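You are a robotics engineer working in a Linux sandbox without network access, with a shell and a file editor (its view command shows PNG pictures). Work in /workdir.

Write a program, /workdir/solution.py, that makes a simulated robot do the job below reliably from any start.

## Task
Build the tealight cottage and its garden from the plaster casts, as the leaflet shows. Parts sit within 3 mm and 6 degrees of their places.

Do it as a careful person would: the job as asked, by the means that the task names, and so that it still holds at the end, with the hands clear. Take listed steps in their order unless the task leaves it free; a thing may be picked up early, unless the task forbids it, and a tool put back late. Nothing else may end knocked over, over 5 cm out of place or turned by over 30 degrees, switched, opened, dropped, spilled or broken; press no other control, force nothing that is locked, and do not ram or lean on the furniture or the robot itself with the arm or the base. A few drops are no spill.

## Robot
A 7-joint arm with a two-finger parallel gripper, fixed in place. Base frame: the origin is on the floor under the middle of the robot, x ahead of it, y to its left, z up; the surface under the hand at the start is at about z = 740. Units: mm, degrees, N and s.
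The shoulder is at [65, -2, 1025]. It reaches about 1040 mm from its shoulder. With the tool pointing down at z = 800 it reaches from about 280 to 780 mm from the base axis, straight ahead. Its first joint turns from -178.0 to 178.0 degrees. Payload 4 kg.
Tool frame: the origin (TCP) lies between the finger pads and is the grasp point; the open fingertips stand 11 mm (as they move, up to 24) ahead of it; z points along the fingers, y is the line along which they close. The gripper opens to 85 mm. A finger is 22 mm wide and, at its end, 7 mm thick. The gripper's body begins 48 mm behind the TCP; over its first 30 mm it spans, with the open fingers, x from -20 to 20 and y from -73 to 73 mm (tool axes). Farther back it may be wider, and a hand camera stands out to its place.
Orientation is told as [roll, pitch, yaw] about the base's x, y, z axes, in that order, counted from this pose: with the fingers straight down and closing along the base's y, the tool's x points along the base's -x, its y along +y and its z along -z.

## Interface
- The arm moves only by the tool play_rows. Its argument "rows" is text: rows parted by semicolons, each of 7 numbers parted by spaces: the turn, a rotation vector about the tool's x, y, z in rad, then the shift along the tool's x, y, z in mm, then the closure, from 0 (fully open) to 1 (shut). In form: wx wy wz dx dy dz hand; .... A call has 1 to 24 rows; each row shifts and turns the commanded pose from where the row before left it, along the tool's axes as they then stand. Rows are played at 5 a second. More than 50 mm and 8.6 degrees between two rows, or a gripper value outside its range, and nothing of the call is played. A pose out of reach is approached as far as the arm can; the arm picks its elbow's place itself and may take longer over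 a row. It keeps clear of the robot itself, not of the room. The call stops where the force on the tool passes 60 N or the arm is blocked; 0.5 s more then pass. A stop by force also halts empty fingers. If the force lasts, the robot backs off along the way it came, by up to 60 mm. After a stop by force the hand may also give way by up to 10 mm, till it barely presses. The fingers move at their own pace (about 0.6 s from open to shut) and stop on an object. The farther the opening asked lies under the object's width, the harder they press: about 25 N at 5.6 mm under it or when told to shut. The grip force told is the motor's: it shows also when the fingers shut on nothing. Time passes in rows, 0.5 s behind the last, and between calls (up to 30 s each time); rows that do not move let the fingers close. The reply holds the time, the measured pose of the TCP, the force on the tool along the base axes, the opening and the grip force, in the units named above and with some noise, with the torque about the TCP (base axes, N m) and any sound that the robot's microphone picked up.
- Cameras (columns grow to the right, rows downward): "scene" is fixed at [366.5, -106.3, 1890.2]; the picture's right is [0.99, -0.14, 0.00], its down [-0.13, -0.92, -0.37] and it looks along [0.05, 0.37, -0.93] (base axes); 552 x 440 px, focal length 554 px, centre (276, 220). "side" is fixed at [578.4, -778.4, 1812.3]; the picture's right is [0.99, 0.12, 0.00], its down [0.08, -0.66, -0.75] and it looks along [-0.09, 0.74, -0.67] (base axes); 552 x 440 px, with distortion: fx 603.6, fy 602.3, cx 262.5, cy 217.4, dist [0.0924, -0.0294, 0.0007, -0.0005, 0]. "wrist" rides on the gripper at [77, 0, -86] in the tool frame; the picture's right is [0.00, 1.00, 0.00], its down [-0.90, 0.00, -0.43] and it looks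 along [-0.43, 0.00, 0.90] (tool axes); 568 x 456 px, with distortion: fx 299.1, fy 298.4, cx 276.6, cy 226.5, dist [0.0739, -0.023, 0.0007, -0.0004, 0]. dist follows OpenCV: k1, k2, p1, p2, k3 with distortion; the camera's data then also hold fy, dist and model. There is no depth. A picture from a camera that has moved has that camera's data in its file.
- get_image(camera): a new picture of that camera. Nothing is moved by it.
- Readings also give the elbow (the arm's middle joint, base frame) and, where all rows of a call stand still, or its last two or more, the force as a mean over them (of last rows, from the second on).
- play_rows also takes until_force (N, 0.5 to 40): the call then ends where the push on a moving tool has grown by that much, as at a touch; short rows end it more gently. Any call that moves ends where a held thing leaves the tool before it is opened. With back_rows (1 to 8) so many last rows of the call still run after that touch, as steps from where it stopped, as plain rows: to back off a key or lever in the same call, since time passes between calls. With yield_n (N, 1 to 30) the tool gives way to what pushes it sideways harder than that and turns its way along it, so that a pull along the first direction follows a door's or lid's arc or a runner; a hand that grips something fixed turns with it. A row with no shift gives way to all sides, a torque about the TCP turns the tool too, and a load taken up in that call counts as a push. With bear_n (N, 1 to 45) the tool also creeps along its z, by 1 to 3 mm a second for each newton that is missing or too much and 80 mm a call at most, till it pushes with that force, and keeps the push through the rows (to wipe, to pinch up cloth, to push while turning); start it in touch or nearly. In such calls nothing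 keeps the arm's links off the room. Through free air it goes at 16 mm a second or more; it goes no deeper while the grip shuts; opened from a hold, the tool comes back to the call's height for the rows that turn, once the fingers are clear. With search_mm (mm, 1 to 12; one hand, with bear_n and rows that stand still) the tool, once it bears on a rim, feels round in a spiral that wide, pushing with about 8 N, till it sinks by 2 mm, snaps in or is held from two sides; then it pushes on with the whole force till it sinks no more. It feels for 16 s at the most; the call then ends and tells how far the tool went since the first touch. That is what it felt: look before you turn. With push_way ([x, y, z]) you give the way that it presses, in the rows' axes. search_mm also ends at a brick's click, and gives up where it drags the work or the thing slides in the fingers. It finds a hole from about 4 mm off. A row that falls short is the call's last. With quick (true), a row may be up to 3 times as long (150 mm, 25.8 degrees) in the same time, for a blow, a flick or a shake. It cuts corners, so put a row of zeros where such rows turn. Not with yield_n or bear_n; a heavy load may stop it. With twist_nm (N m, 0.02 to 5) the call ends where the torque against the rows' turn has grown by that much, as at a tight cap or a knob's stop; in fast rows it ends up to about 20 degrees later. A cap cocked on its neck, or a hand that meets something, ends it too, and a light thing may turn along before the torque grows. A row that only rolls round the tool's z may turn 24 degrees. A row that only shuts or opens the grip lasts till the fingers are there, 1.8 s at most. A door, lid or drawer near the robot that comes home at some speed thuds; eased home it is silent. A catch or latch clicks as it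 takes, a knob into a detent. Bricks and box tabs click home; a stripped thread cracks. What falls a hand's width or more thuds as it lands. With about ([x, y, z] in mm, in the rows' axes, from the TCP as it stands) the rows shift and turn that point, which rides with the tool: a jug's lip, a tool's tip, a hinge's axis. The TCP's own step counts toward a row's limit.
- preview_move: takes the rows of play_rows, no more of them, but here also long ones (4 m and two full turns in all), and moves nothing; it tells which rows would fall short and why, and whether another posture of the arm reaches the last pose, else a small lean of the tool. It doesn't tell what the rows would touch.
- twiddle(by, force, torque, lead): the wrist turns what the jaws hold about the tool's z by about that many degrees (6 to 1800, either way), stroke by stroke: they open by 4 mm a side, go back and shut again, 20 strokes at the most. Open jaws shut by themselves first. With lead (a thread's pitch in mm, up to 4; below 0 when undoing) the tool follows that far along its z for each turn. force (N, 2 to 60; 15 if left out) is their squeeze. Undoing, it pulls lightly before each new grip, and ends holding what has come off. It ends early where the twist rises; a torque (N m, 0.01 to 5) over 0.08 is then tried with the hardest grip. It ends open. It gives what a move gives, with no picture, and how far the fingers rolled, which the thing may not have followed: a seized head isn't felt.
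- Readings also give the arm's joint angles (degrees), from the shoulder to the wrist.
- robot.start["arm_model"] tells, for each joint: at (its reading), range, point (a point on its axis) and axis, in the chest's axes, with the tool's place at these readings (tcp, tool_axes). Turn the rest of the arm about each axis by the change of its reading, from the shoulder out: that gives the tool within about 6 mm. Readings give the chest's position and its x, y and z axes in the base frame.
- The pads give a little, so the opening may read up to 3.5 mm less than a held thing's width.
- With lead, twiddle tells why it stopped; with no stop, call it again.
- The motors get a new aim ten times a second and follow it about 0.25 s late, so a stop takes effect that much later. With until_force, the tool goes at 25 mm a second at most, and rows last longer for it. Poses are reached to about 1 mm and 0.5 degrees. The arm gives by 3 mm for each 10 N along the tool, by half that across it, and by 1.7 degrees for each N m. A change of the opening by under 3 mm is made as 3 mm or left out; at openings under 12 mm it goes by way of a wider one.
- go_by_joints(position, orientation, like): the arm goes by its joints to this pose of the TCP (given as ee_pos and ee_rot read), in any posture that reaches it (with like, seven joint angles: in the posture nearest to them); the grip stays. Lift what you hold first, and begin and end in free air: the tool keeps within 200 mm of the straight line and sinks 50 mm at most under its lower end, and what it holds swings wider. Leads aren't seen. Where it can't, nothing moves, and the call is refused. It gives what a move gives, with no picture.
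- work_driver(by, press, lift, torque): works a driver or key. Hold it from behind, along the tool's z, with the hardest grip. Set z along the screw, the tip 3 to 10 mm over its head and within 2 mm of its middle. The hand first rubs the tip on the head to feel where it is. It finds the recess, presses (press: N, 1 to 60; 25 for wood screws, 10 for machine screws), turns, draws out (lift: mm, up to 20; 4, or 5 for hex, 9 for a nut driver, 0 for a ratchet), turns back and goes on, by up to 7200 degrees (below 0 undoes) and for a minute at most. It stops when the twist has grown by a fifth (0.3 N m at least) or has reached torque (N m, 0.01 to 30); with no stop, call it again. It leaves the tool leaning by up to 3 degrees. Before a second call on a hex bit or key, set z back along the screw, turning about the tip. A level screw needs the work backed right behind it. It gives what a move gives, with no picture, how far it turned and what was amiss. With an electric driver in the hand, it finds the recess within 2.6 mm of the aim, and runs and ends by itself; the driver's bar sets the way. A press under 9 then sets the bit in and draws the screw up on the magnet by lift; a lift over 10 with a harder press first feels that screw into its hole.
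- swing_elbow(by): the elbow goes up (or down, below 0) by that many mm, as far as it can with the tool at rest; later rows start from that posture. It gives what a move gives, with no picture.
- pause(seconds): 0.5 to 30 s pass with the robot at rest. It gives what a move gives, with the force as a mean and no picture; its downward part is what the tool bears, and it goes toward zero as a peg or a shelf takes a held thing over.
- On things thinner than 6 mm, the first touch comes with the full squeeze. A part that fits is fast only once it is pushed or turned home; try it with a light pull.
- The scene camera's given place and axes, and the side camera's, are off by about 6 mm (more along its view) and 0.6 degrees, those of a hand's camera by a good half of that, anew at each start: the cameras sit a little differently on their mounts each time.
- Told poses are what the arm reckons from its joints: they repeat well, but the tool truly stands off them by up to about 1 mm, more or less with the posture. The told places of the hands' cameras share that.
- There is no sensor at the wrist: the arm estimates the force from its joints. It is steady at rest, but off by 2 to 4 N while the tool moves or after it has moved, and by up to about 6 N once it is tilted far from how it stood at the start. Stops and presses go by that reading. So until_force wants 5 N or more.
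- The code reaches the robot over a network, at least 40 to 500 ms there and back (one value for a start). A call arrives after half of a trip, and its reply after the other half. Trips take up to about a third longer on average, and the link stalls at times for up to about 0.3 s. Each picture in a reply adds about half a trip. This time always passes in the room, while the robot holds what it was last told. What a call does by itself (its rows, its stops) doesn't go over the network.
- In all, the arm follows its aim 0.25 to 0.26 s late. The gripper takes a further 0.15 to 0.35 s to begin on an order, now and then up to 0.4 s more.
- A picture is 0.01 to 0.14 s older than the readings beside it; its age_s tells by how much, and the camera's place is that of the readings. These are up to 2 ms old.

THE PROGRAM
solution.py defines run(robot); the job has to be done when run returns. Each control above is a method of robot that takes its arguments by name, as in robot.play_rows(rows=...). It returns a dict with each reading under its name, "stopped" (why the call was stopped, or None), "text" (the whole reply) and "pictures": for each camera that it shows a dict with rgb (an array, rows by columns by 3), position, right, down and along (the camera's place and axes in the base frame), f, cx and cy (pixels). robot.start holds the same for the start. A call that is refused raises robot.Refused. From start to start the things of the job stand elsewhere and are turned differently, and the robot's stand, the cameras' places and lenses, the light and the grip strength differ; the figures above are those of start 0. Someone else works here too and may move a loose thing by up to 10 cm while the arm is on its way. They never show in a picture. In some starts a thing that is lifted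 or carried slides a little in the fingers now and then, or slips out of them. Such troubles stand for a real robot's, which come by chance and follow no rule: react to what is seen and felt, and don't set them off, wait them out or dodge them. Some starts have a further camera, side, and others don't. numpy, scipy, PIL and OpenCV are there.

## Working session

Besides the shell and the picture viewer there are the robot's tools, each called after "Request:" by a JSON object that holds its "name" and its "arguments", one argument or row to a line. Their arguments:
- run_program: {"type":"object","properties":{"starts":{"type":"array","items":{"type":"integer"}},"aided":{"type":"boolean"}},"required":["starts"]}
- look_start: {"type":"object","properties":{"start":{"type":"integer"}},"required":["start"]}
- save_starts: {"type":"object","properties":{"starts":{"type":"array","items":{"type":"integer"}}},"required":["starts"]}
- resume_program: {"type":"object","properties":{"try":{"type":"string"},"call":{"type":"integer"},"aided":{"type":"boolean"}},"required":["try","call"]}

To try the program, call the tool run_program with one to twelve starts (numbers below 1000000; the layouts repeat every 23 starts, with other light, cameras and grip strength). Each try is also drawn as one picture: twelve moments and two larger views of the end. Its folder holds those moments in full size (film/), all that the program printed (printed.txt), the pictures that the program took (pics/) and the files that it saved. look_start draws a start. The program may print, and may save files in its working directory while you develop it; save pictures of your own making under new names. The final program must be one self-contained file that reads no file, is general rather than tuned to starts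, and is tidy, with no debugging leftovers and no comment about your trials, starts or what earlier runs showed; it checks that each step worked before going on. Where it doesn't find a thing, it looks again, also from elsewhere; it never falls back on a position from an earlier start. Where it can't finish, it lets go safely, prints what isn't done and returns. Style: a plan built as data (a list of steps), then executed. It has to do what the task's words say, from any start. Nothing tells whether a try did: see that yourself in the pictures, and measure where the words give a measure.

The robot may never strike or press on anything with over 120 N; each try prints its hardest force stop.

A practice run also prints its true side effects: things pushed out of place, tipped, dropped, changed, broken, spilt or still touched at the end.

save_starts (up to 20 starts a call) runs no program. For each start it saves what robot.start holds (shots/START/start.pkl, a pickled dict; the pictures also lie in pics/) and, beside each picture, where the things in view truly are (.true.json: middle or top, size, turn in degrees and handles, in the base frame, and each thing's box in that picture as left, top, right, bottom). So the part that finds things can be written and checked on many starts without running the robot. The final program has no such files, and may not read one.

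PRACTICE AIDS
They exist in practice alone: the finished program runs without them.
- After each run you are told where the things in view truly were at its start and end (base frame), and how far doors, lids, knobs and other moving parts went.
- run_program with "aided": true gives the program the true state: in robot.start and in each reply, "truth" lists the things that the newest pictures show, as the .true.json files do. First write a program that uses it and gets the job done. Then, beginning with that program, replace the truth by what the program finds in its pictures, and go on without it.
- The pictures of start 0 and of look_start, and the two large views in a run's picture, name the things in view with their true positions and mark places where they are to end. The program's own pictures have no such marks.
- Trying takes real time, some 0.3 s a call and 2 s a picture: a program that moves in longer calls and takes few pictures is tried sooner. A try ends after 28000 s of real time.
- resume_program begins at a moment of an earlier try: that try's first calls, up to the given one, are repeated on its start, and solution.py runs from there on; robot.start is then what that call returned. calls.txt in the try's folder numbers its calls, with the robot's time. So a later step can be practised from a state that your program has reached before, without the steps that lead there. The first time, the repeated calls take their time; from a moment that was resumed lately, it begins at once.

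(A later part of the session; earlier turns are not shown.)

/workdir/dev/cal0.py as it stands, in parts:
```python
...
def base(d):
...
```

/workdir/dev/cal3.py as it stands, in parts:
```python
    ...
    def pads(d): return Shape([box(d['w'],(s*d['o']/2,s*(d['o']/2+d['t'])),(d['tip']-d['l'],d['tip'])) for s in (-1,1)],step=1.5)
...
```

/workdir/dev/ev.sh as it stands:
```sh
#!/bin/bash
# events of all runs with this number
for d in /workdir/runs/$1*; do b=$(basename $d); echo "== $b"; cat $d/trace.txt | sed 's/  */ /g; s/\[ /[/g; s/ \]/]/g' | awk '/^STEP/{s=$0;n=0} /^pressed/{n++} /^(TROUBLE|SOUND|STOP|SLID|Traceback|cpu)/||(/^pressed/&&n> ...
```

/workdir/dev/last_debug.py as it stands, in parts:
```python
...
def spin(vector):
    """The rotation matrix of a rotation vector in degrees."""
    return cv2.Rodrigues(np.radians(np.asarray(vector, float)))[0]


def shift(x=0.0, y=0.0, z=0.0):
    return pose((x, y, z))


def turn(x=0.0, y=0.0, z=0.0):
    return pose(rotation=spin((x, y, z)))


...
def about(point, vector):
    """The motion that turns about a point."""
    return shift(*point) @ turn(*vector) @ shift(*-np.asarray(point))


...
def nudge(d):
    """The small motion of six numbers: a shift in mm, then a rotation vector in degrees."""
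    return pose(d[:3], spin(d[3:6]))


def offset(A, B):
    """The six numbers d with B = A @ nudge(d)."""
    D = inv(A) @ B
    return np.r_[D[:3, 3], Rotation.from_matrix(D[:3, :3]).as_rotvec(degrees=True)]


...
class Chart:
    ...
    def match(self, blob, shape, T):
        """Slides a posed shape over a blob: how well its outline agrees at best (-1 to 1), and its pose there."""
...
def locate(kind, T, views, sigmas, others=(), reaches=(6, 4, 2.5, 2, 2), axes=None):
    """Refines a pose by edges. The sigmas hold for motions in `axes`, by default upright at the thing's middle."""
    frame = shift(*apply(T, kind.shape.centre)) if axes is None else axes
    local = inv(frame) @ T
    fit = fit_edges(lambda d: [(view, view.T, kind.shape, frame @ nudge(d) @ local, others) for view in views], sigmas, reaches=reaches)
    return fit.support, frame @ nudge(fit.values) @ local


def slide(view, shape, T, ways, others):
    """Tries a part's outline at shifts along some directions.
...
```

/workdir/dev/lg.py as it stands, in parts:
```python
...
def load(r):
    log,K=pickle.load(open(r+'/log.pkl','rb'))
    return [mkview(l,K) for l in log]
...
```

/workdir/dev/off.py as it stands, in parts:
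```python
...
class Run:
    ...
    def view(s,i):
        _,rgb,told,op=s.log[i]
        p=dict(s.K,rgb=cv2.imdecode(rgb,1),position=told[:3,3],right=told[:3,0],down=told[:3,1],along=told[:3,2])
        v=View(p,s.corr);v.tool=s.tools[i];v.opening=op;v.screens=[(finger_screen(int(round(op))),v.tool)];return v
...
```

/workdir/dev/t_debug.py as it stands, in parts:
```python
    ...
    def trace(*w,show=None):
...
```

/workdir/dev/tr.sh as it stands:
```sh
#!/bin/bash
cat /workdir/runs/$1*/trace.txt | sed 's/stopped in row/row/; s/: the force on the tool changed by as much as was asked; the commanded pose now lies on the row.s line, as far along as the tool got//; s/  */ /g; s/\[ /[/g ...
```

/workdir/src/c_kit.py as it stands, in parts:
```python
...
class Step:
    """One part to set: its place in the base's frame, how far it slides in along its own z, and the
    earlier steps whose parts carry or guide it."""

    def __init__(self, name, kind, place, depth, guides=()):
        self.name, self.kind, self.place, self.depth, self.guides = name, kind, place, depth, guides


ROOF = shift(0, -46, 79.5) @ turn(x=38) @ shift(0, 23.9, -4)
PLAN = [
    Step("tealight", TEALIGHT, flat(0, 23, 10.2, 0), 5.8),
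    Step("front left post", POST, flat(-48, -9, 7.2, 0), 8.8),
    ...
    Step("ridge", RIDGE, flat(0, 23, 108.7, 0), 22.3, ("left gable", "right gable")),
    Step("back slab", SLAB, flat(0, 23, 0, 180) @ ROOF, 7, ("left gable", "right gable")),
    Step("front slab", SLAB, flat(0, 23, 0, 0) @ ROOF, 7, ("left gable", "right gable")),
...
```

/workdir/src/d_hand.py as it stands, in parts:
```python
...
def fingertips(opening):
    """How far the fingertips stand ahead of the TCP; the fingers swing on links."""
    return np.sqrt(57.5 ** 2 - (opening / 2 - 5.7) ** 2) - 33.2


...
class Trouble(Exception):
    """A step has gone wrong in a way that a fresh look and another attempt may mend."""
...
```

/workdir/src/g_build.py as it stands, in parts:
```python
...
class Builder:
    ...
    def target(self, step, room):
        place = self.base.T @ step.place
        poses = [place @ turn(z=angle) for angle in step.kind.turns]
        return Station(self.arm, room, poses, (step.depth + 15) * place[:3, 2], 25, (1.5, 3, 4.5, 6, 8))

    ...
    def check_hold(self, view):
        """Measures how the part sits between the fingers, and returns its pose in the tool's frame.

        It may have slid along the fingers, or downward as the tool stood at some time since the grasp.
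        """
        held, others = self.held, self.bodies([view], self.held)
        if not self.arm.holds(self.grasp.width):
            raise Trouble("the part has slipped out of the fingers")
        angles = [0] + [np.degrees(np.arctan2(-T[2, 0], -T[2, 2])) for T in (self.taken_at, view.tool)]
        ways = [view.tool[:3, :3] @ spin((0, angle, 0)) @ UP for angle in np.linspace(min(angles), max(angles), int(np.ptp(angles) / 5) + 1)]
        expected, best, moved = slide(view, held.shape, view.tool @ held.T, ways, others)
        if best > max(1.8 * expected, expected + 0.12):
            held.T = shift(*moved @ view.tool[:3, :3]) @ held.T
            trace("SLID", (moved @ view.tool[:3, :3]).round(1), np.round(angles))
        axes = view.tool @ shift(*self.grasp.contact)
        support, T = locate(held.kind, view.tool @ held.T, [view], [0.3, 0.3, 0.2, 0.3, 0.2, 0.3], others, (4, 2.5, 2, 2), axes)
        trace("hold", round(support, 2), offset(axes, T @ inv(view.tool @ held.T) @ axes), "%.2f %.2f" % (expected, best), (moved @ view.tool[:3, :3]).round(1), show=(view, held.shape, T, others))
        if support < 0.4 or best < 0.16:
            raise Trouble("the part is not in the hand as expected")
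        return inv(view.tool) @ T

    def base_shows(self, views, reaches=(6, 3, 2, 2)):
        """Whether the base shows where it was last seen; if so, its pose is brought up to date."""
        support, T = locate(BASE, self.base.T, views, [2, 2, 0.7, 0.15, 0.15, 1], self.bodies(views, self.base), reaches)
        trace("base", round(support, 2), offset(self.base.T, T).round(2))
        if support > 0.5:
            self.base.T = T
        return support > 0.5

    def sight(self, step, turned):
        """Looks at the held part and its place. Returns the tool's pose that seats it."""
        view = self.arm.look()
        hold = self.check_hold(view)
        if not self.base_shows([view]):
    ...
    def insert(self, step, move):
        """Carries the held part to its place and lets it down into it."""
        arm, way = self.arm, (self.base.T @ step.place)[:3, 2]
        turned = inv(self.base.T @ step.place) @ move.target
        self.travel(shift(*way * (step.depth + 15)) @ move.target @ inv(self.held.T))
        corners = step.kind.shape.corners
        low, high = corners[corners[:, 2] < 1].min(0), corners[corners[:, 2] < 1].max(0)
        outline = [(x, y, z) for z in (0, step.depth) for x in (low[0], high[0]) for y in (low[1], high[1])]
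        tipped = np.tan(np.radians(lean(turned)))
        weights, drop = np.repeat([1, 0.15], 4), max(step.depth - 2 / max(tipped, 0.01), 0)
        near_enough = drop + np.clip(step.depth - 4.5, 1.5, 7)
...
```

View /workdir/view/a.png

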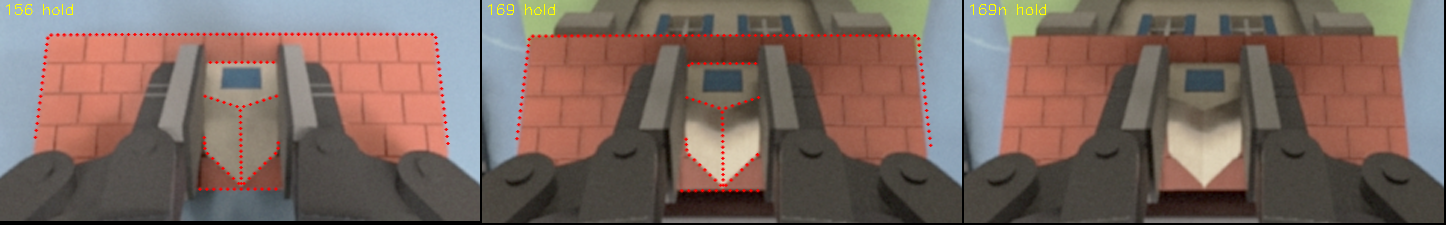

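```bash
cd /workdir; python3 - <<'E'
import pickle,numpy as np
C=pickle.load(open('runs/017_start3/calls.pkl','rb'))
prev=None
for i,(n,a,r) in enumerate(C):
    if n=='play_rows' and a.get('until_force')==6 and i>420:
        R=np.array([x.split() for x in a['rows'].split(';')],float)
        print(i,R[:,3:6].sum(0).round(1),len(R),np.round(np.subtract(r['ee_pos'],prev['ee_pos']),1),np.round(np.subtract(r['ee_rot'],prev['ee_rot']),1),prev['ft_force'],r['ft_force'],r['ft_torque'],(r['stopped'] or '')[:30],r['joint angles'])
    if 'ee_pos' in r: prev=r
i=[i for i,(n,a,r) in enumerate(C) if n=='play_rows' and a.get('until_force')==6 and i>420][3]
print(C[i][1],C[i][2]['text'])
E
dev/tr.sh 017_start3 | awk '/^STEP back slab/{f=1} f' | grep -B1 -E "^(pressed)" | cut -c1-150 | head -20
```

```text
443 [-5.9 -0.1  7. ] 7 [-2.6 -1.8 -2.2] [0.2 0.3 0.2] [-1.0, -1.6, -1.4] [0.4, 0.3, -0.5] [0.21, 0.23, 0.07] stopped in row 7: the force on [42.7, 63.2, -21.0, 36.9, 19.8, 80.0, -8.4]
452 [-5.   0.1  6. ] 7 [-2.  -1.6 -1.3] [0.1 0.5 0. ] [-1.4, -1.1, -2.5] [-0.6, -0.4, -1.1] [0.11, -0.29, -0.04] stopped in row 7: the force on [42.1, 63.0, -21.2, 37.4, 19.0, 79.5, -8.9]
461 [-5.1  0.1  6.1] 7 [-1.8 -1.9 -3.3] [0. 0. 0.] [0.5, -1.4, -3.3] [-0.1, -1.0, -0.7] [0.18, -0.14, 0.04] stopped in row 6: the force on [42.4, 63.7, -21.0, 35.8, 18.8, 80.9, -8.6]
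472 [-5.7  0.   6.7] 7 [-3.2 -3.1 -3.8] [-0.2  0.2 -0.1] [1.2, 1.3, -2.2] [1.3, 1.5, 1.2] [-0.1, 0.39, 0.16]  [42.2, 62.6, -20.8, 38.1, 19.0, 79.0, -8.7]
482 [-9.3  0.1 11.1] 13 [  0.2   0.  -11.6] [ 0.5 -0.4  0.3] [0.7, 1.7, -0.4] [0.8, 1.1, 0.2] [-0.22, 0.01, 0.08] stopped in row 13: the force o [-17.6, 56.0, -16.2, 89.1, -36.3, 47.8, 125.3]
554 [-5.4  0.1  6.4] 7 [-2.4 -2.5 -2.1] [-0.1  0.4  0. ] [-0.3, 1.6, 0.5] [2.1, 3.0, 5.1] [-0.25, 0.01, 0.2]  [52.7, 61.2, 17.2, 39.4, -16.0, 78.5, 3.6]
563 [-5.6  0.1  7.1] 7 [-3.1 -3.3 -3.5] [0.  0.5 0. ] [-0.8, -1.1, -0.5] [0.7, 2.1, 3.4] [0.03, -0.07, -0.1]  [52.1, 63.0, 16.9, 35.2, -15.7, 82.1, 3.6]
574 [-5.5  0.2  6.6] 7 [-2.7 -3.2 -3.6] [0.3 0.4 0.2] [-0.2, -0.3, -1.5] [1.1, 2.1, 0.0] [-0.27, -0.2, -0.09]  [52.2, 61.8, 16.6, 37.8, -15.6, 79.8, 3.8]
581 [-5.4  0.1  6.5] 7 [-3.3 -3.  -3.9] [0.3 0.3 0.2] [-0.3, 1.0, -3.2] [1.7, 1.3, 0.5] [-0.1, 0.08, 0.04]  [52.3, 61.7, 16.3, 38.1, -15.3, 79.6, 4.1]
590 [-9.1 -0.7 11.3] 13 [ -0.7   0.4 -12.9] [-0.1 -0.7 -0.1] [3.2, 1.5, -0.1] [0.9, 0.9, 2.6] [-0.14, 0.3, 0.11]  [-14.1, 55.2, -11.2, 88.8, -39.8, 49.8, 127.2]
657 [-5.6  0.   6.7] 7 [-1.9 -2.3 -1.2] [-0.1  0.5  0. ] [-0.2, -0.7, -0.3] [-0.4, -0.8, 0.0] [0.09, -0.02, 0.04] stopped in row 7: the force on [52.9, 62.0, 17.3, 37.3, -15.3, 79.9, 3.7]
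670 [-5.9  0.   7.4] 7 [-2.5 -2.4 -1.7] [-0.1  0.7  0.1] [-0.9, 0.4, -2.7] [-1.5, 1.6, -3.5] [-0.26, -0.2, 0.13] stopped in row 7: the force on [52.5, 63.2, 17.0, 34.7, -15.1, 82.2, 3.3]
679 [-5.9  0.   7. ] 7 [-2.2 -2.5 -2.2] [-0.1  0.6  0. ] [-0.2, -0.4, -2.4] [1.8, 0.1, 2.4] [0.18, 0.23, 0.13]  [52.7, 61.9, 16.8, 37.8, -14.9, 79.5, 3.7]
693 [-5.4  0.1  6.6] 7 [-4.  -2.2 -2. ] [0.3 0.4 0.2] [0.0, -0.8, -2.7] [-0.6, 1.8, 2.2] [-0.05, -0.51, 0.12]  [52.3, 62.9, 16.5, 35.4, -14.8, 81.8, 3.1]
702 [-9.7 -0.3 11.1] 13 [ -0.3   0.5 -12.3] [ 0.  -0.1  0. ] [-0.4, 2.4, -1.1] [0.1, 2.5, 4.6] [-0.49, 0.15, 0.06]  [-15.0, 55.5, -12.1, 89.1, -40.1, 49.5, 127.8]
{'rows': '0.000 0.000 0.000 -0.6 -0.0 0.8 1.000;0.000 0.000 0.000 -0.7 -0.0 0.7 1.000;0.000 0.000 0.000 -0.6 -0.0 0.8 1.000;0.000 0.000 0.000 -0.7 -0.0 0.8 1.000;0.000 0.000 0.000 -1.3 -0.0 1.5 1.000;0.000 0.000 0.000 -1.8 -0.0 2.1 1.000;0.000 0.000 0.000 -0.0 -0.0 0.0 1.000', 'until_force': 6.0} clock: 832.3
ee_pos: [521.5, 513.8, 865.9]
ee_rot: [0.0, 2.4, -133.6]
ft_force: [1.3, 1.5, 1.2]
ft_torque: [-0.1, 0.39, 0.16]
opening: 22.0
finger_force: 22.1
joint angles: [42.2, 62.6, -20.8, 38.1, 19.0, 79.0, -8.7]
elbow: [339.9, 246.1, 1220.1]
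joints allow a turn about the tool's z of: [180.0, -190.0]
chest position: [0.1, -0.2, 1024.8]
chest axes: [[1.0, 0.0, 0.0], [0.0, 1.0, 0.0], [0.0, 0.0, 1.0]]
miss [-0.37 -0.13 0.13] [-0.52 0.5 -0.63] stray 0.44
pressed row 7 [0.4 0.3 -0.5] [-0.41 2.82 4.83] depth 7
--
miss [-0.19 -0.47 -0.56] [0.21 -0.11 0.17] stray 0.19
pressed row 7 [-0.6 -0.4 -1.1] [-0.53 2.45 4.71] depth 7
--
miss [-0.24 -0.45 -0.34] [0.15 -0.1 0.25] stray 0.28
pressed row 6 [-0.1 -1. -0.7] [-0.24 2.13 3.08] depth 7
--
miss [0.16 0.33 0.23] [-0.37 0.47 -0.18] stray 0.20
pressed None [1.3 1.5 1.2] [-0.16 1.16 3.1] depth 7
--
miss [-0.25 -0.19 0.05] [0.45 0.78 0.4] stray 0.31
pressed None [2.1 3. 5.1] [-0.32 1.77 4.53] depth 7
--
miss [0.23 0.27 0.4] [0.3 -0.72 0.34] stray 0.25
pressed None [0.7 2.1 3.4] [0.27 1.22 3.45] depth 7
--
miss [0.12 0.06 0.15] [0.81 0.37 0.54] stray 0.17
pressed None [1.1 2.1 0.] [0.59 1.29 3.14] depth 7
```

```bash
cd /workdir; dev/ev.sh 017_start3 | head -30; cat > /tmp/a.py <<'E'
exec(open('dev/off.py').read())
R=Run('017_start3')
S=R.saves['T1'];g=S['grasp'];print(g[1].round(2),g[3])
held=inv(R.tools[141])@R.shows[156][3]
for vi in (141,142,144,147,148,150,152,154):
    v=R.view(vi);axes=v.tool@shift(*g[3]);T0=v.tool@held
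    out=[]
    for d in itertools.product((0,),(0,),(0,2,4),(0,),(-6,-3,0,3,6),(0,)):
        T1=axes@nudge(np.array(d,float))@inv(axes)@T0
        s,T=locate(SLAB,T1,[v],[2,.3,2,.3,4,.3],(),(3,2.5,2,2),axes)
        out.append((round(s,2),offset(axes,T@inv(T0)@axes).round(1)))
    out.sort(key=lambda o:-o[0]);print(vi,out[0],out[4],out[8])
E
python3 /tmp/a.py
```

```text
== 017_start3
STEP front right post @101
   SLID [-0. 0. 3.] [0. 0. -1.]
STEP back left post @156
   SLID [0. -0. 2.5] [0. 10. 9.]
STEP window wall @193
   SLID [-0. 0. 2.2] [0. 0. -1.]
STEP door wall @267
   SLID [-0.1 0. 4.2] [0. -0. -1.]
STEP right gable @318
   grasp True 4.3 18 lean 16 10 tips 10 0
STEP back slab @369
   TROUBLE the slab is not where it was T0 @376
   grasp True 2.1 22 lean 40 2 tips 0 38
   pressed stopped in row 7: the force on the tool changed by as much as was asked; the commanded pose now lies on the row's line, as far along as the tool got [-0.6 -0.4 -1
   SLID [0. -0. 2.] [0. -40. -2.]
   pressed stopped in row 6: the force on the tool changed by as much as was asked; the commanded pose now lies on the row's line, as far along as the tool got [-0.1 -1. -0.
   pressed None [1.3 1.5 1.2] [-0.16 1.16 3.1] depth 7
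   TROUBLE it does not go in T1 @474
   grasp True 2.2 22 lean 40 2 tips 0 38
   pressed None [2.1 3. 5.1] [-0.32 1.77 4.53] depth 7
   SLID [-0. -0. 2.] [0. -40. -2.]
   pressed None [0.7 2.1 3.4] [0.27 1.22 3.45] depth 7
   pressed None [1.1 2.1 0.] [0.59 1.29 3.14] depth 7
   pressed None [1.7 1.3 0.5] [-0.05 0.88 2.7] depth 7
   TROUBLE it does not go in T2 @583
   grasp True 2.2 22 lean 40 2 tips 0 38
   pressed stopped in row 7: the force on the tool changed by as much as was asked; the commanded pose now lies on the row's line, as far along as the tool got [-0.4 -0.8 0.
   pressed stopped in row 7: the force on the tool changed by as much as was asked; the commanded pose now lies on the row's line, as far along as the tool got [-1.5 1.6 -3.
   pressed None [1.8 0.1 2.4] [-0.02 2.64 4.77] depth 7
[[ 0.   -1.    0.    0.  ]
 [-0.77 -0.   -0.64  3.8 ]
 [ 0.64 -0.   -0.77 34.36]
 [ 0.    0.    0.    1.  ]] [-7.32  0.   19.83]
141 (0.91, array([-0.2, -0.1,  0.4,  0. , -0.3,  0. ])) (0.91, array([-0.2, -0.1,  0.4,  0. ,  0. ,  0. ])) (0.91, array([-0.2, -0.1,  0.4,  0. , -0. ,  0. ]))
142 (0.9, array([-1.1, -0.1,  1.6,  0. ,  1.6,  0.1])) (0.9, array([-1.1, -0.1,  1.6,  0. ,  2. ,  0.1])) (0.9, array([-1.1, -0.1,  1.6,  0. ,  1.8,  0.1]))
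144 (0.92, array([-0.9, -0.1,  1.4,  0. ,  0.7,  0.1])) (0.9, array([-1. , -0.1,  1.4,  0. ,  1.1,  0.1])) (0.45, array([ 0.8, -0.1,  3.1, -0. ,  2.4,  0. ]))
147 (0.89, array([-0.8, -0.1,  1.4,  0. ,  0.5,  0.1])) (0.86, array([-1. , -0.1,  1.5,  0. ,  1.3,  0.1])) (0.82, array([-1.1, -0.1,  1.5,  0. ,  1.7,  0.1]))
148 (0.83, array([-0.7,  0.1,  1.1, -0.2,  2.1,  0.1])) (0.79, array([-0.5,  0.1,  0.9, -0.1,  1.6,  0.2])) (0.78, array([-0.5,  0.1,  1.1, -0.2,  0.9,  0.1]))
150 (0.86, array([-0.9,  0.2,  1.5, -0.2,  2.4,  0.1])) (0.86, array([-1. ,  0.2,  1.6, -0.2,  2.8,  0.1])) (0.71, array([-0.4,  0. ,  1.9, -0.1, -1.9,  0.1]))
152 (0.87, array([-0.8,  0.1,  1.4, -0.3,  7.7,  0.2])) (0.86, array([-0.8,  0.1,  1.4, -0.3,  7.9,  0.2])) (0.62, array([-0.2,  0. ,  1.8, -0.2,  1.6,  0.3]))
154 (0.89, array([-0.8,  0.1,  1.4, -0.2,  7.4,  0.2])) (0.89, array([-0.8,  0.1,  1.4, -0.2,  7.5,  0.2])) (0.65, array([-0.3,  0. ,  1.9, -0.1,  1.5,  0.2]))
```

```bash
cd /workdir; dev/tr.sh 017_start3 | grep -E "verify|guide (left|right) gable" | cut -c1-120 | sed -n '5,24p'; python3 dev/sh.py 017_start3 2 700 v122 v142 v148 v152
```

```text
[49/68] verify back left post 0.91 [0.03 0.04 -0.32 -0.11 -0.02 -0.52]
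[65/76] verify window wall 0.97 [-0.28 0.19 0.23 -0. 0.52 -0.28]
[75/82] verify left wall 0.9 [0.27 0.24 -0.27 -0.14 -0.45 -0.37]
[89/90] verify right wall 0.87 [0.24 0.48 -0.37 0.06 -0.35 0.31]
[103/98] verify door wall 0.95 [0.1 -0.09 -0.17 0.05 -0.22 -0.49]
[113/104] verify left gable 0.86 [0.05 0.05 0.01 0.08 0.11 -0.29]
[135/114] verify right gable 0.91 [0.14 0.32 -0.23 -0.1 -0.09 -0.07]
[140/118] guide left gable 0.84 [0.08 0.52 -0.]
[141/118] guide right gable 0.91 [0.09 0.43 -0.]
[143/119] guide left gable 0.89 [0.1 0.52 -0.]
[144/119] guide right gable 0.87 [0.16 0.35 -0.]
[146/120] guide left gable 0.93 [0.06 0.52 -0.]
[147/120] guide right gable 0.88 [0.13 0.38 -0.]
[149/121] guide left gable 0.92 [0.04 0.46 -0.]
[150/121] guide right gable 0.89 [0.14 0.36 -0.]
[151/122] verify ridge 0.88 [-0.26 0.82 0.78 -0.12 0.28 -0.2]
[158/142] guide left gable 0.14 [-0.01 0.01 -0.]
[159/142] guide right gable 0.26 [0.05 0.06 -0.]
[161/143] guide left gable 0.58 [0. -0.19 0.]
[162/143] guide right gable 0.42 [0.01 -0.16 0.]
```

View /workdir/view/a.png

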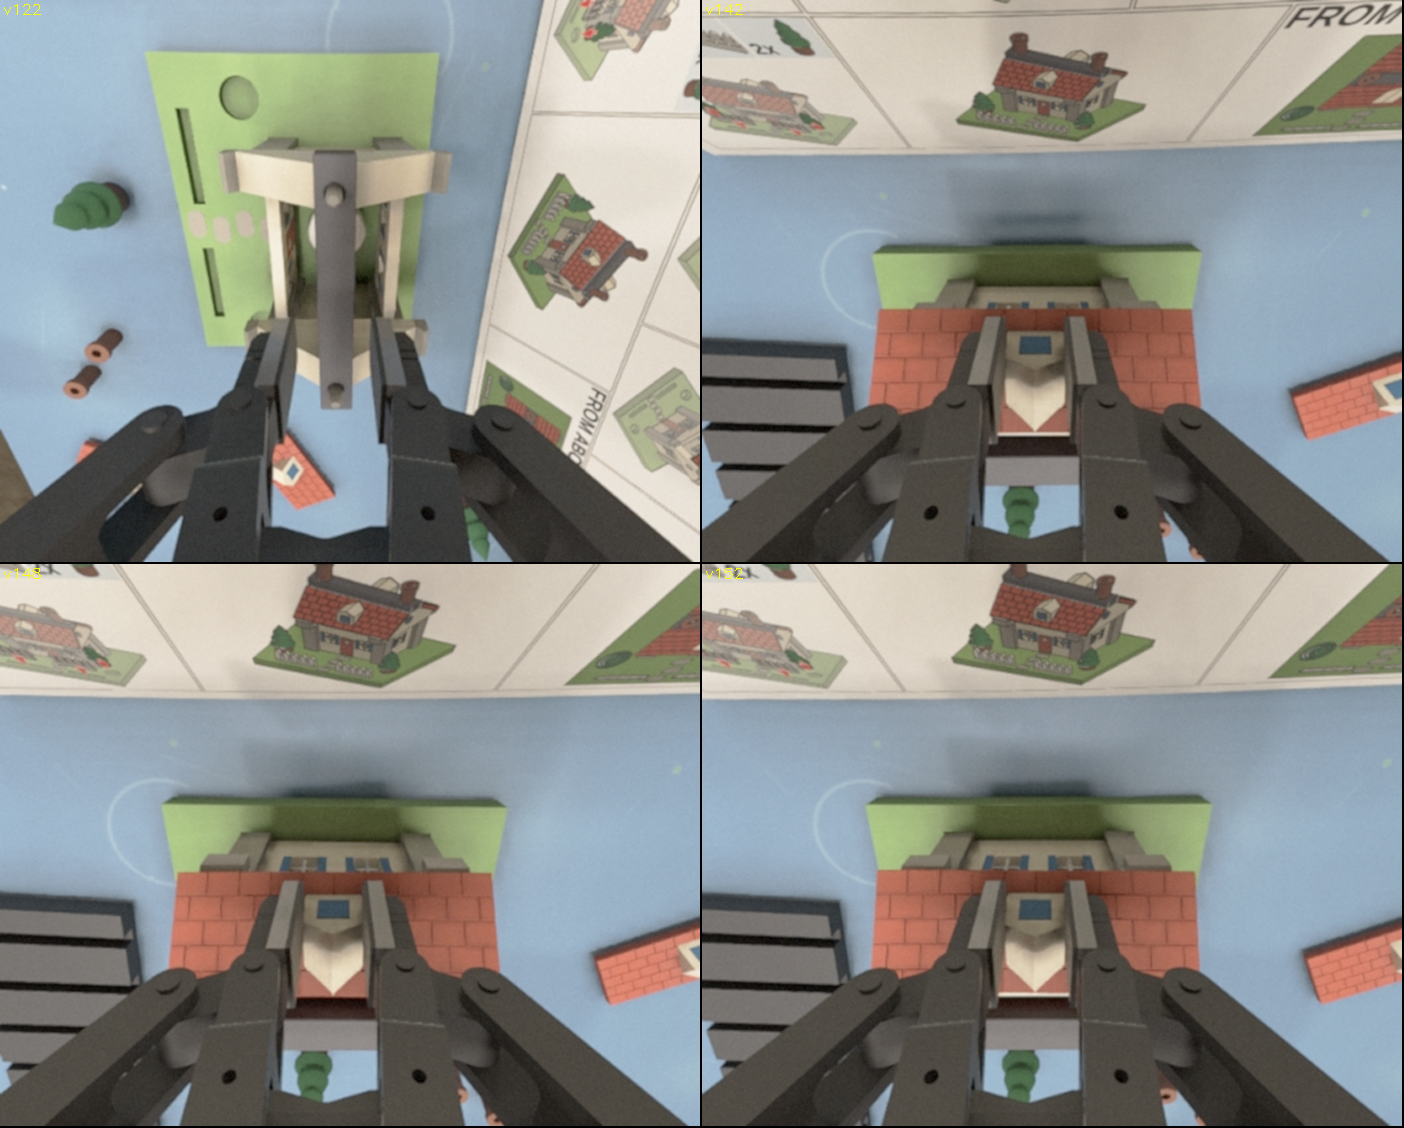

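```bash
cd /workdir; cat > /tmp/a.py <<'E'
exec(open('dev/off.py').read())
import re
for r in sys.argv[1:]:
    R=Run(r);n=0
    for l in open(R.d+'/trace.txt'):
        if l.startswith('STEP'): name=l[5:].split(' @')[0];kind=STEPS[name].kind
        if l.startswith('grasp'): width=float(l.split()[3])
        m=re.match(r'\[(\d+)/(\d+)\] hold (\S+) \[.*?\] (\S+) (\S+) \[(.*)\]',l)
        if not m: continue
        n+=1
        v=R.view(int(m[2]));T0=R.shows[int(m[1])][3];axes=v.tool@shift(z=fingertips(width)-6)
        moved=np.array(m[6].split(),float);e,b=float(m[4]),float(m[5])
        if b>max(1.8*e,e+.12): moved*=0
        tight=[0.3,0.3,0.2,0.3,0.2,0.3]
        s0,_=locate(kind,T0,[v],tight,(),(4,2.5,2,2),axes)
        s1,T1=locate(kind,shift(*v.tool[:3,:3]@moved)@T0,[v],tight,(),(4,2.5,2,2),axes) if np.linalg.norm(moved)>0.7 else (0,T0)
        s2,T2=locate(kind,T0,[v],[0.3,0.3,0.2,0.3,4,0.3],(),(6,4,2.5,2,2),axes)
        if max(s1,s2)>s0+0.05: print(r[-1],name,m[1],m[2],'%.2f slid %.2f piv %.2f'%(s0,s1,s2),e,b,moved,offset(axes,T2@inv(T0)@axes)[4].round(1))
    print(r,n)
E
python3 /tmp/a.py 017_start2 017_start4 017_start5 > /tmp/o1 & python3 /tmp/a.py 017_start1 017_start6 017_start3 > /tmp/o2; wait; cat /tmp/o1; grep -v "back slab" /tmp/o2; grep "back slab" /tmp/o2 | awk 'NR%4==1'
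```

```text
2 window wall 48 68 0.70 slid 0.77 piv 0.71 0.38 0.4 [-0. -0.  1.] -0.8
2 right wall 79 83 0.94 slid 0.99 piv 0.94 0.53 0.61 [-0. -0. -1.] -0.3
2 door wall 90 90 0.83 slid 0.82 piv 0.89 0.39 0.44 [-0.   0.   1.2] -0.5
2 door wall 93 91 0.80 slid 0.82 piv 0.86 0.34 0.37 [-0.   0.   1.2] -0.6
2 door wall 99 93 0.76 slid 0.83 piv 0.82 0.36 0.38 [-0.  -0.   1.2] -0.5
2 left fir 252 181 0.76 slid 0.00 piv 0.81 0.56 0.56 [0. 0. 0.] -0.9
017_start2 106
4 tealight 7 26 0.73 slid 0.00 piv 0.83 0.35 0.35 [0. 0. 0.] -0.9
4 tealight 8 27 0.78 slid 0.00 piv 0.83 0.38 0.38 [0. 0. 0.] -0.6
4 left wall 72 79 0.92 slid 0.00 piv 0.97 0.61 0.61 [0. 0. 0.] -0.7
4 back slab 181 134 0.83 slid 0.00 piv 0.89 0.62 0.62 [0. 0. 0.] -1.2
4 back slab 187 136 0.84 slid 0.00 piv 0.90 0.62 0.62 [0. 0. 0.] -1.1
4 front slab 200 143 0.76 slid 0.00 piv 0.89 0.05 0.49 [-0.  0.  0.] 1.8
4 right fence 266 187 0.72 slid 0.00 piv 0.78 0.39 0.39 [0.1 0.  0.2] 0.9
4 left fir 276 197 0.52 slid 0.00 piv 0.58 0.39 0.39 [ 0.  -0.  -0.2] -1.1
017_start4 119
5 front left post 15 31 0.50 slid 0.00 piv 0.66 0.35 0.35 [0. 0. 0.] 1.0
5 window wall 54 68 0.75 slid 0.81 piv 0.76 0.28 0.42 [-0.3  0.  -1.5] 1.3
5 back slab 175 129 0.67 slid 0.88 piv 0.70 0.52 0.54 [-0.1  0.   0.7] -0.4
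5 left fence 238 167 0.63 slid 0.62 piv 0.77 0.26 0.27 [0.  0.  0.8] 1.1
5 right fence 247 176 0.70 slid 0.00 piv 0.77 0.4 0.4 [0. 0. 0.] -0.8
5 right fence 248 177 0.68 slid 0.55 piv 0.76 0.28 0.31 [ 0.3  0.  -1.7] -1.0
5 left fir 255 184 0.59 slid 0.00 piv 0.79 0.44 0.44 [0.  0.  0.2] -1.1
5 left fir 256 185 0.62 slid 0.00 piv 0.72 0.39 0.39 [ 0.  -0.   0.2] -1.5
017_start5 101
1 tealight 5 24 0.71 slid 0.00 piv 0.76 0.42 0.42 [ 0.  -0.  -0.3] -0.5
1 tealight 7 26 0.69 slid 0.00 piv 0.75 0.38 0.38 [-0.   0.  -0.3] -0.4
1 tealight 8 27 0.70 slid 0.00 piv 0.76 0.43 0.43 [ 0.  -0.  -0.2] -0.4
1 tealight 9 28 0.67 slid 0.00 piv 0.78 0.39 0.39 [ 0.   0.  -0.3] -0.6
1 front right post 27 46 0.72 slid 0.00 piv 0.77 0.42 0.42 [0. 0. 0.] 0.6
017_start1 41
6 front right post 20 38 0.60 slid 0.00 piv 0.67 0.34 0.34 [ 0.   0.  -0.2] -0.8
6 front right post 23 41 0.70 slid 0.00 piv 0.76 0.39 0.39 [ 0.   0.  -0.2] 1.8
6 back right post 33 51 0.66 slid 0.00 piv 0.72 0.35 0.35 [ 0.  -0.   0.2] 1.2
6 back right post 34 52 0.56 slid 0.00 piv 0.74 0.34 0.34 [ 0.  -0.   0.2] 0.9
6 back right post 35 53 0.71 slid 0.00 piv 0.78 0.36 0.36 [0. 0. 0.] 1.2
6 back left post 41 59 0.65 slid 0.00 piv 0.76 0.38 0.38 [ 0.  -0.  -0.2] 1.7
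6 back left post 42 60 0.69 slid 0.00 piv 0.78 0.38 0.38 [-0.  -0.  -0.2] 1.3
6 back left post 45 63 0.68 slid 0.00 piv 0.75 0.37 0.37 [ 0.   0.  -0.2] 1.3
6 left wall 75 79 0.82 slid 0.86 piv 0.90 0.3 0.3 [ 0.   0.  -1.2] 1.2
6 left wall 81 81 0.83 slid 0.87 piv 0.89 0.37 0.46 [ 0.   0.  -1.2] 0.9
6 right wall 90 86 0.79 slid 0.98 piv 0.83 0.5 0.68 [-0. -0. -1.] -1.0
6 left gable 132 106 0.60 slid 0.00 piv 0.65 0.43 0.43 [0. 0. 0.] -0.5
6 front slab 203 158 0.77 slid 0.00 piv 0.83 0.53 0.53 [0. 0. 0.] -0.4
6 front slab 206 159 0.76 slid 0.00 piv 0.82 0.54 0.54 [0. 0. 0.] -0.7
6 left fence 239 181 0.72 slid 0.00 piv 0.82 0.3 0.3 [-0.   0.   0.5] -1.2
6 right fence 249 191 0.78 slid 0.00 piv 0.83 0.31 0.32 [-0.   0.   0.7] -1.2
6 right fence 252 194 0.76 slid 0.00 piv 0.83 0.33 0.37 [-0.  -0.   0.7] -1.5
6 left fir 259 201 0.66 slid 0.00 piv 0.73 0.46 0.46 [0. 0. 0.] -0.8
6 left fir 260 202 0.64 slid 0.00 piv 0.72 0.45 0.45 [-0.  -0.   0.2] -0.8
6 left fir 262 204 0.61 slid 0.00 piv 0.69 0.47 0.47 [-0.   0.   0.2] -0.8
6 left fir 263 205 0.62 slid 0.00 piv 0.70 0.48 0.48 [-0.   0.   0.2] -0.5
6 left fir 264 206 0.64 slid 0.00 piv 0.69 0.47 0.47 [0. 0. 0.] -0.5
017_start6 115
3 back right post 31 50 0.67 slid 0.00 piv 0.73 0.37 0.37 [0. 0. 0.] 1.1
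3 back right post 33 52 0.69 slid 0.00 piv 0.77 0.38 0.38 [0. 0. 0.] 0.7
3 left wall 69 80 0.76 slid 0.00 piv 0.81 0.32 0.32 [-0.   0.   0.5] -0.7
3 right gable 116 107 0.66 slid 0.76 piv 0.71 0.42 0.43 [ 0.2  0.  -0.7] 0.8
017_start3 126
3 back slab 157 142 0.64 slid 0.88 piv 0.65 0.27 0.46 [-1.  -0.   1.4] 0.3
3 back slab 172 147 0.72 slid 0.88 piv 0.76 0.39 0.57 [-0.9  0.   1.5] 0.5
3 back slab 205 158 0.60 slid 0.66 piv 0.60 0.29 0.36 [ 0.5 -0.  -1.1] 0.2
3 back slab 230 185 0.78 slid 0.87 piv 0.79 0.36 0.53 [-0.1  0.   1.2] -0.0
```

```bash
cd /workdir; python3 - <<'E'
p='src/c_kit.py';s=open(p).read()
s=s.replace('''    """One part to set: its place in the base's frame, how far it slides in along its own z, and the
    earlier steps whose parts carry or guide it."""

    def __init__(self, name, kind, place, depth, guides=()):
        self.name, self.kind, self.place, self.depth, self.guides = name, kind, place, depth, guides
''','''    """One part to set: its place in the base's frame, how far it slides in, the earlier steps whose
    parts carry or guide it, and the direction that it comes from (in its own frame)."""

    def __init__(self, name, kind, place, depth, guides=(), way=UP):
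        self.name, self.kind, self.place, self.depth, self.guides, self.way = name, kind, place, depth, guides, way
''')
s=s.replace("ROOF = shift(0, -46, 79.5) @ turn(x=38) @ shift(0, 23.9, -4)\n","ROOF = shift(0, -46, 79.5) @ turn(x=38) @ shift(0, 23.9, -4)\nBETWEEN_EAVE_AND_RIDGE = spin((-19, 0, 0)) @ UP\n")
s=s.replace('''@ ROOF, 7, ("left gable", "right gable")),''','''@ ROOF, 8, ("left gable", "right gable"), BETWEEN_EAVE_AND_RIDGE),''')
open(p,'w').write(s)
p='src/g_build.py';s=open(p).read()
s=s.replace("(step.depth + 15) * place[:3, 2], 25","(step.depth + 15) * place[:3, :3] @ step.way, 25")
s=s.replace("arm, way = self.arm, (self.base.T @ step.place)[:3, 2]","arm, way = self.arm, (self.base.T @ step.place)[:3, :3] @ step.way")
old=s[s.index("        expected, best, moved = slide("):s.index("    def base_shows")]
new='''        expected, best, moved = slide(view, held.shape, view.tool @ held.T, ways, others)
        axes = view.tool @ shift(*self.grasp.contact)

        def fit(T, pivot=0.2):
            return locate(held.kind, T, [view], [0.3, 0.3, 0.2, 0.3, pivot, 0.3], others, (4, 2.5, 2, 2), axes)

        support, T = fit(view.tool @ held.T)
        if np.linalg.norm(moved) > 0.9:
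            slid = fit(shift(*moved) @ view.tool @ held.T)
            if slid[0] > support + 0.13 or best > max(1.8 * expected, expected + 0.12):
                held.T, (support, T) = shift(*moved @ view.tool[:3, :3]) @ held.T, slid
                trace("SLID", (moved @ view.tool[:3, :3]).round(1), np.round(angles))
        if support < 0.75:
            swung = max((fit(about(axes[:3, 3], angle * axes[:3, 1]) @ T, 4) for angle in (-6, 0, 6)), key=lambda fit: fit[0])
            if swung[0] > max(support + 0.17, 0.6) and np.linalg.norm(offset(T, swung[1])[3:]) > 2.5:
                trace("SLID round", offset(T, swung[1]).round(1), round(support, 2))
                held.T, (support, T), best = inv(view.tool) @ swung[1], swung, 1
        trace("hold", round(support, 2), offset(axes, T @ inv(view.tool @ held.T) @ axes), "%.2f %.2f" % (expected, best), (moved @ view.tool[:3, :3]).round(1), show=(view, held.shape, T, others))
        if support < 0.4 or best < 0.16:
            raise Trouble("the part is not in the hand as expected")
        return inv(view.tool) @ T

'''
s=s.replace(old,new)
s=s.replace('''        It may have slid along the fingers, or downward as the tool stood at some time since the grasp.
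''','''        It may have slid along the fingers, or downward as the tool stood at some time since the grasp,
        and it may have swung between the pads.
''')
open(p,'w').write(s)
E
dev/tr.sh 017_start5 | awk '/^STEP left fir/{f=1} f' | grep -vE "^(slot|elbow|base|miss)" | cut -c1-170 | head -30
```

```text
STEP left fir @547
[250/179] pin fir [0.75] [-0.3 -0.4 -0. -0. 0. -0.]
[251/180] pin fir [0.61] [0.7 0.6 0.1 0. -0. -0.3]
[252/181] pin fir [0.65] [0.1 0. 0. -0. -0. -0.4]
[253/182] pin fir [0.66] [-0.4 0. 0.1 -0. -0. -1.]
grasp True 0.6 30.4 lean 10 10 tips 0 0
[254/183] between 0.67 [-0.68 0.21 0.02 0. 0. -0.01] [-0.02 0.6 0.75 0.94 0.76 -0.18]
opening 29.6 [0.7 -0.5 -0.2]
[255/184] hold 0.58 [-0.03 0.02 -0.02 -0.14 0.01 0.02] 0.44 0.44 [0. 0. 0.2]
[256/185] hold 0.62 [-0.03 -0. -0.01 -0.13 -0. 0.02] 0.39 0.39 [0. -0. 0.2]
[257/186] hold 0.58 [0.05 -0.06 0.01 -0.11 0.01 0.02] 0.37 0.37 [0. 0. 0.2]
[258/187] hold 0.57 [0.07 -0.08 0.02 -0.09 0. 0.01] 0.35 0.35 [0. 0. 0.5]
pressed None [0.8 -0.7 -0.1] [0.07 -0.08 0.22] depth 7.8
[259/188] verify left fir 0.71 [0.07 0.39 -0.04 -0.07 -0.12 -0.]
STEP right fir @580
[260/189] pin fir [0.47] [-0.3 0.7 -0. -0. 0. 0.]
[261/189] pin fir [0.47] [-0.3 0.7 -0. -0. 0. 0.]
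TROUBLE the fir is not where it was T0 @583
stock 2 [('fir', 906.0, 288.0, 0)]
[262/202] pin fir [0.45] [-0.7 0. -0. 0. 0. 0.]
[263/202] pin fir [0.45] [-0.7 0. -0. 0. -0. 0.]
TROUBLE the fir is not where it was T1 @616
stock 2 [('fir', 905.0, 288.0, 0)]
[264/214] pin fir [0.48] [-0.4 -0.8 -0. 0. 0. 0.]
[265/214] pin fir [0.47] [-0.4 -0.8 -0. 0. 0. 0.]
TROUBLE the fir is not where it was T2 @647
stock 1 [('fir', 905.0, 288.0, 0)]
[266/223] pin fir [0.47] [-0.7 -0.1 -0. 0. -0. 0.]
[267/223] pin fir [0.47] [-0.7 -0.1 -0. 0. -0. 0.]
TROUBLE the fir is not where it was T3 @671
```

```bash
cd /workdir; python3 dev/sh.py 017_start5 6 230 250 251 254 255 260 262 250n 251n 254n 255n 260n 262n
```

```text
(no output)
```

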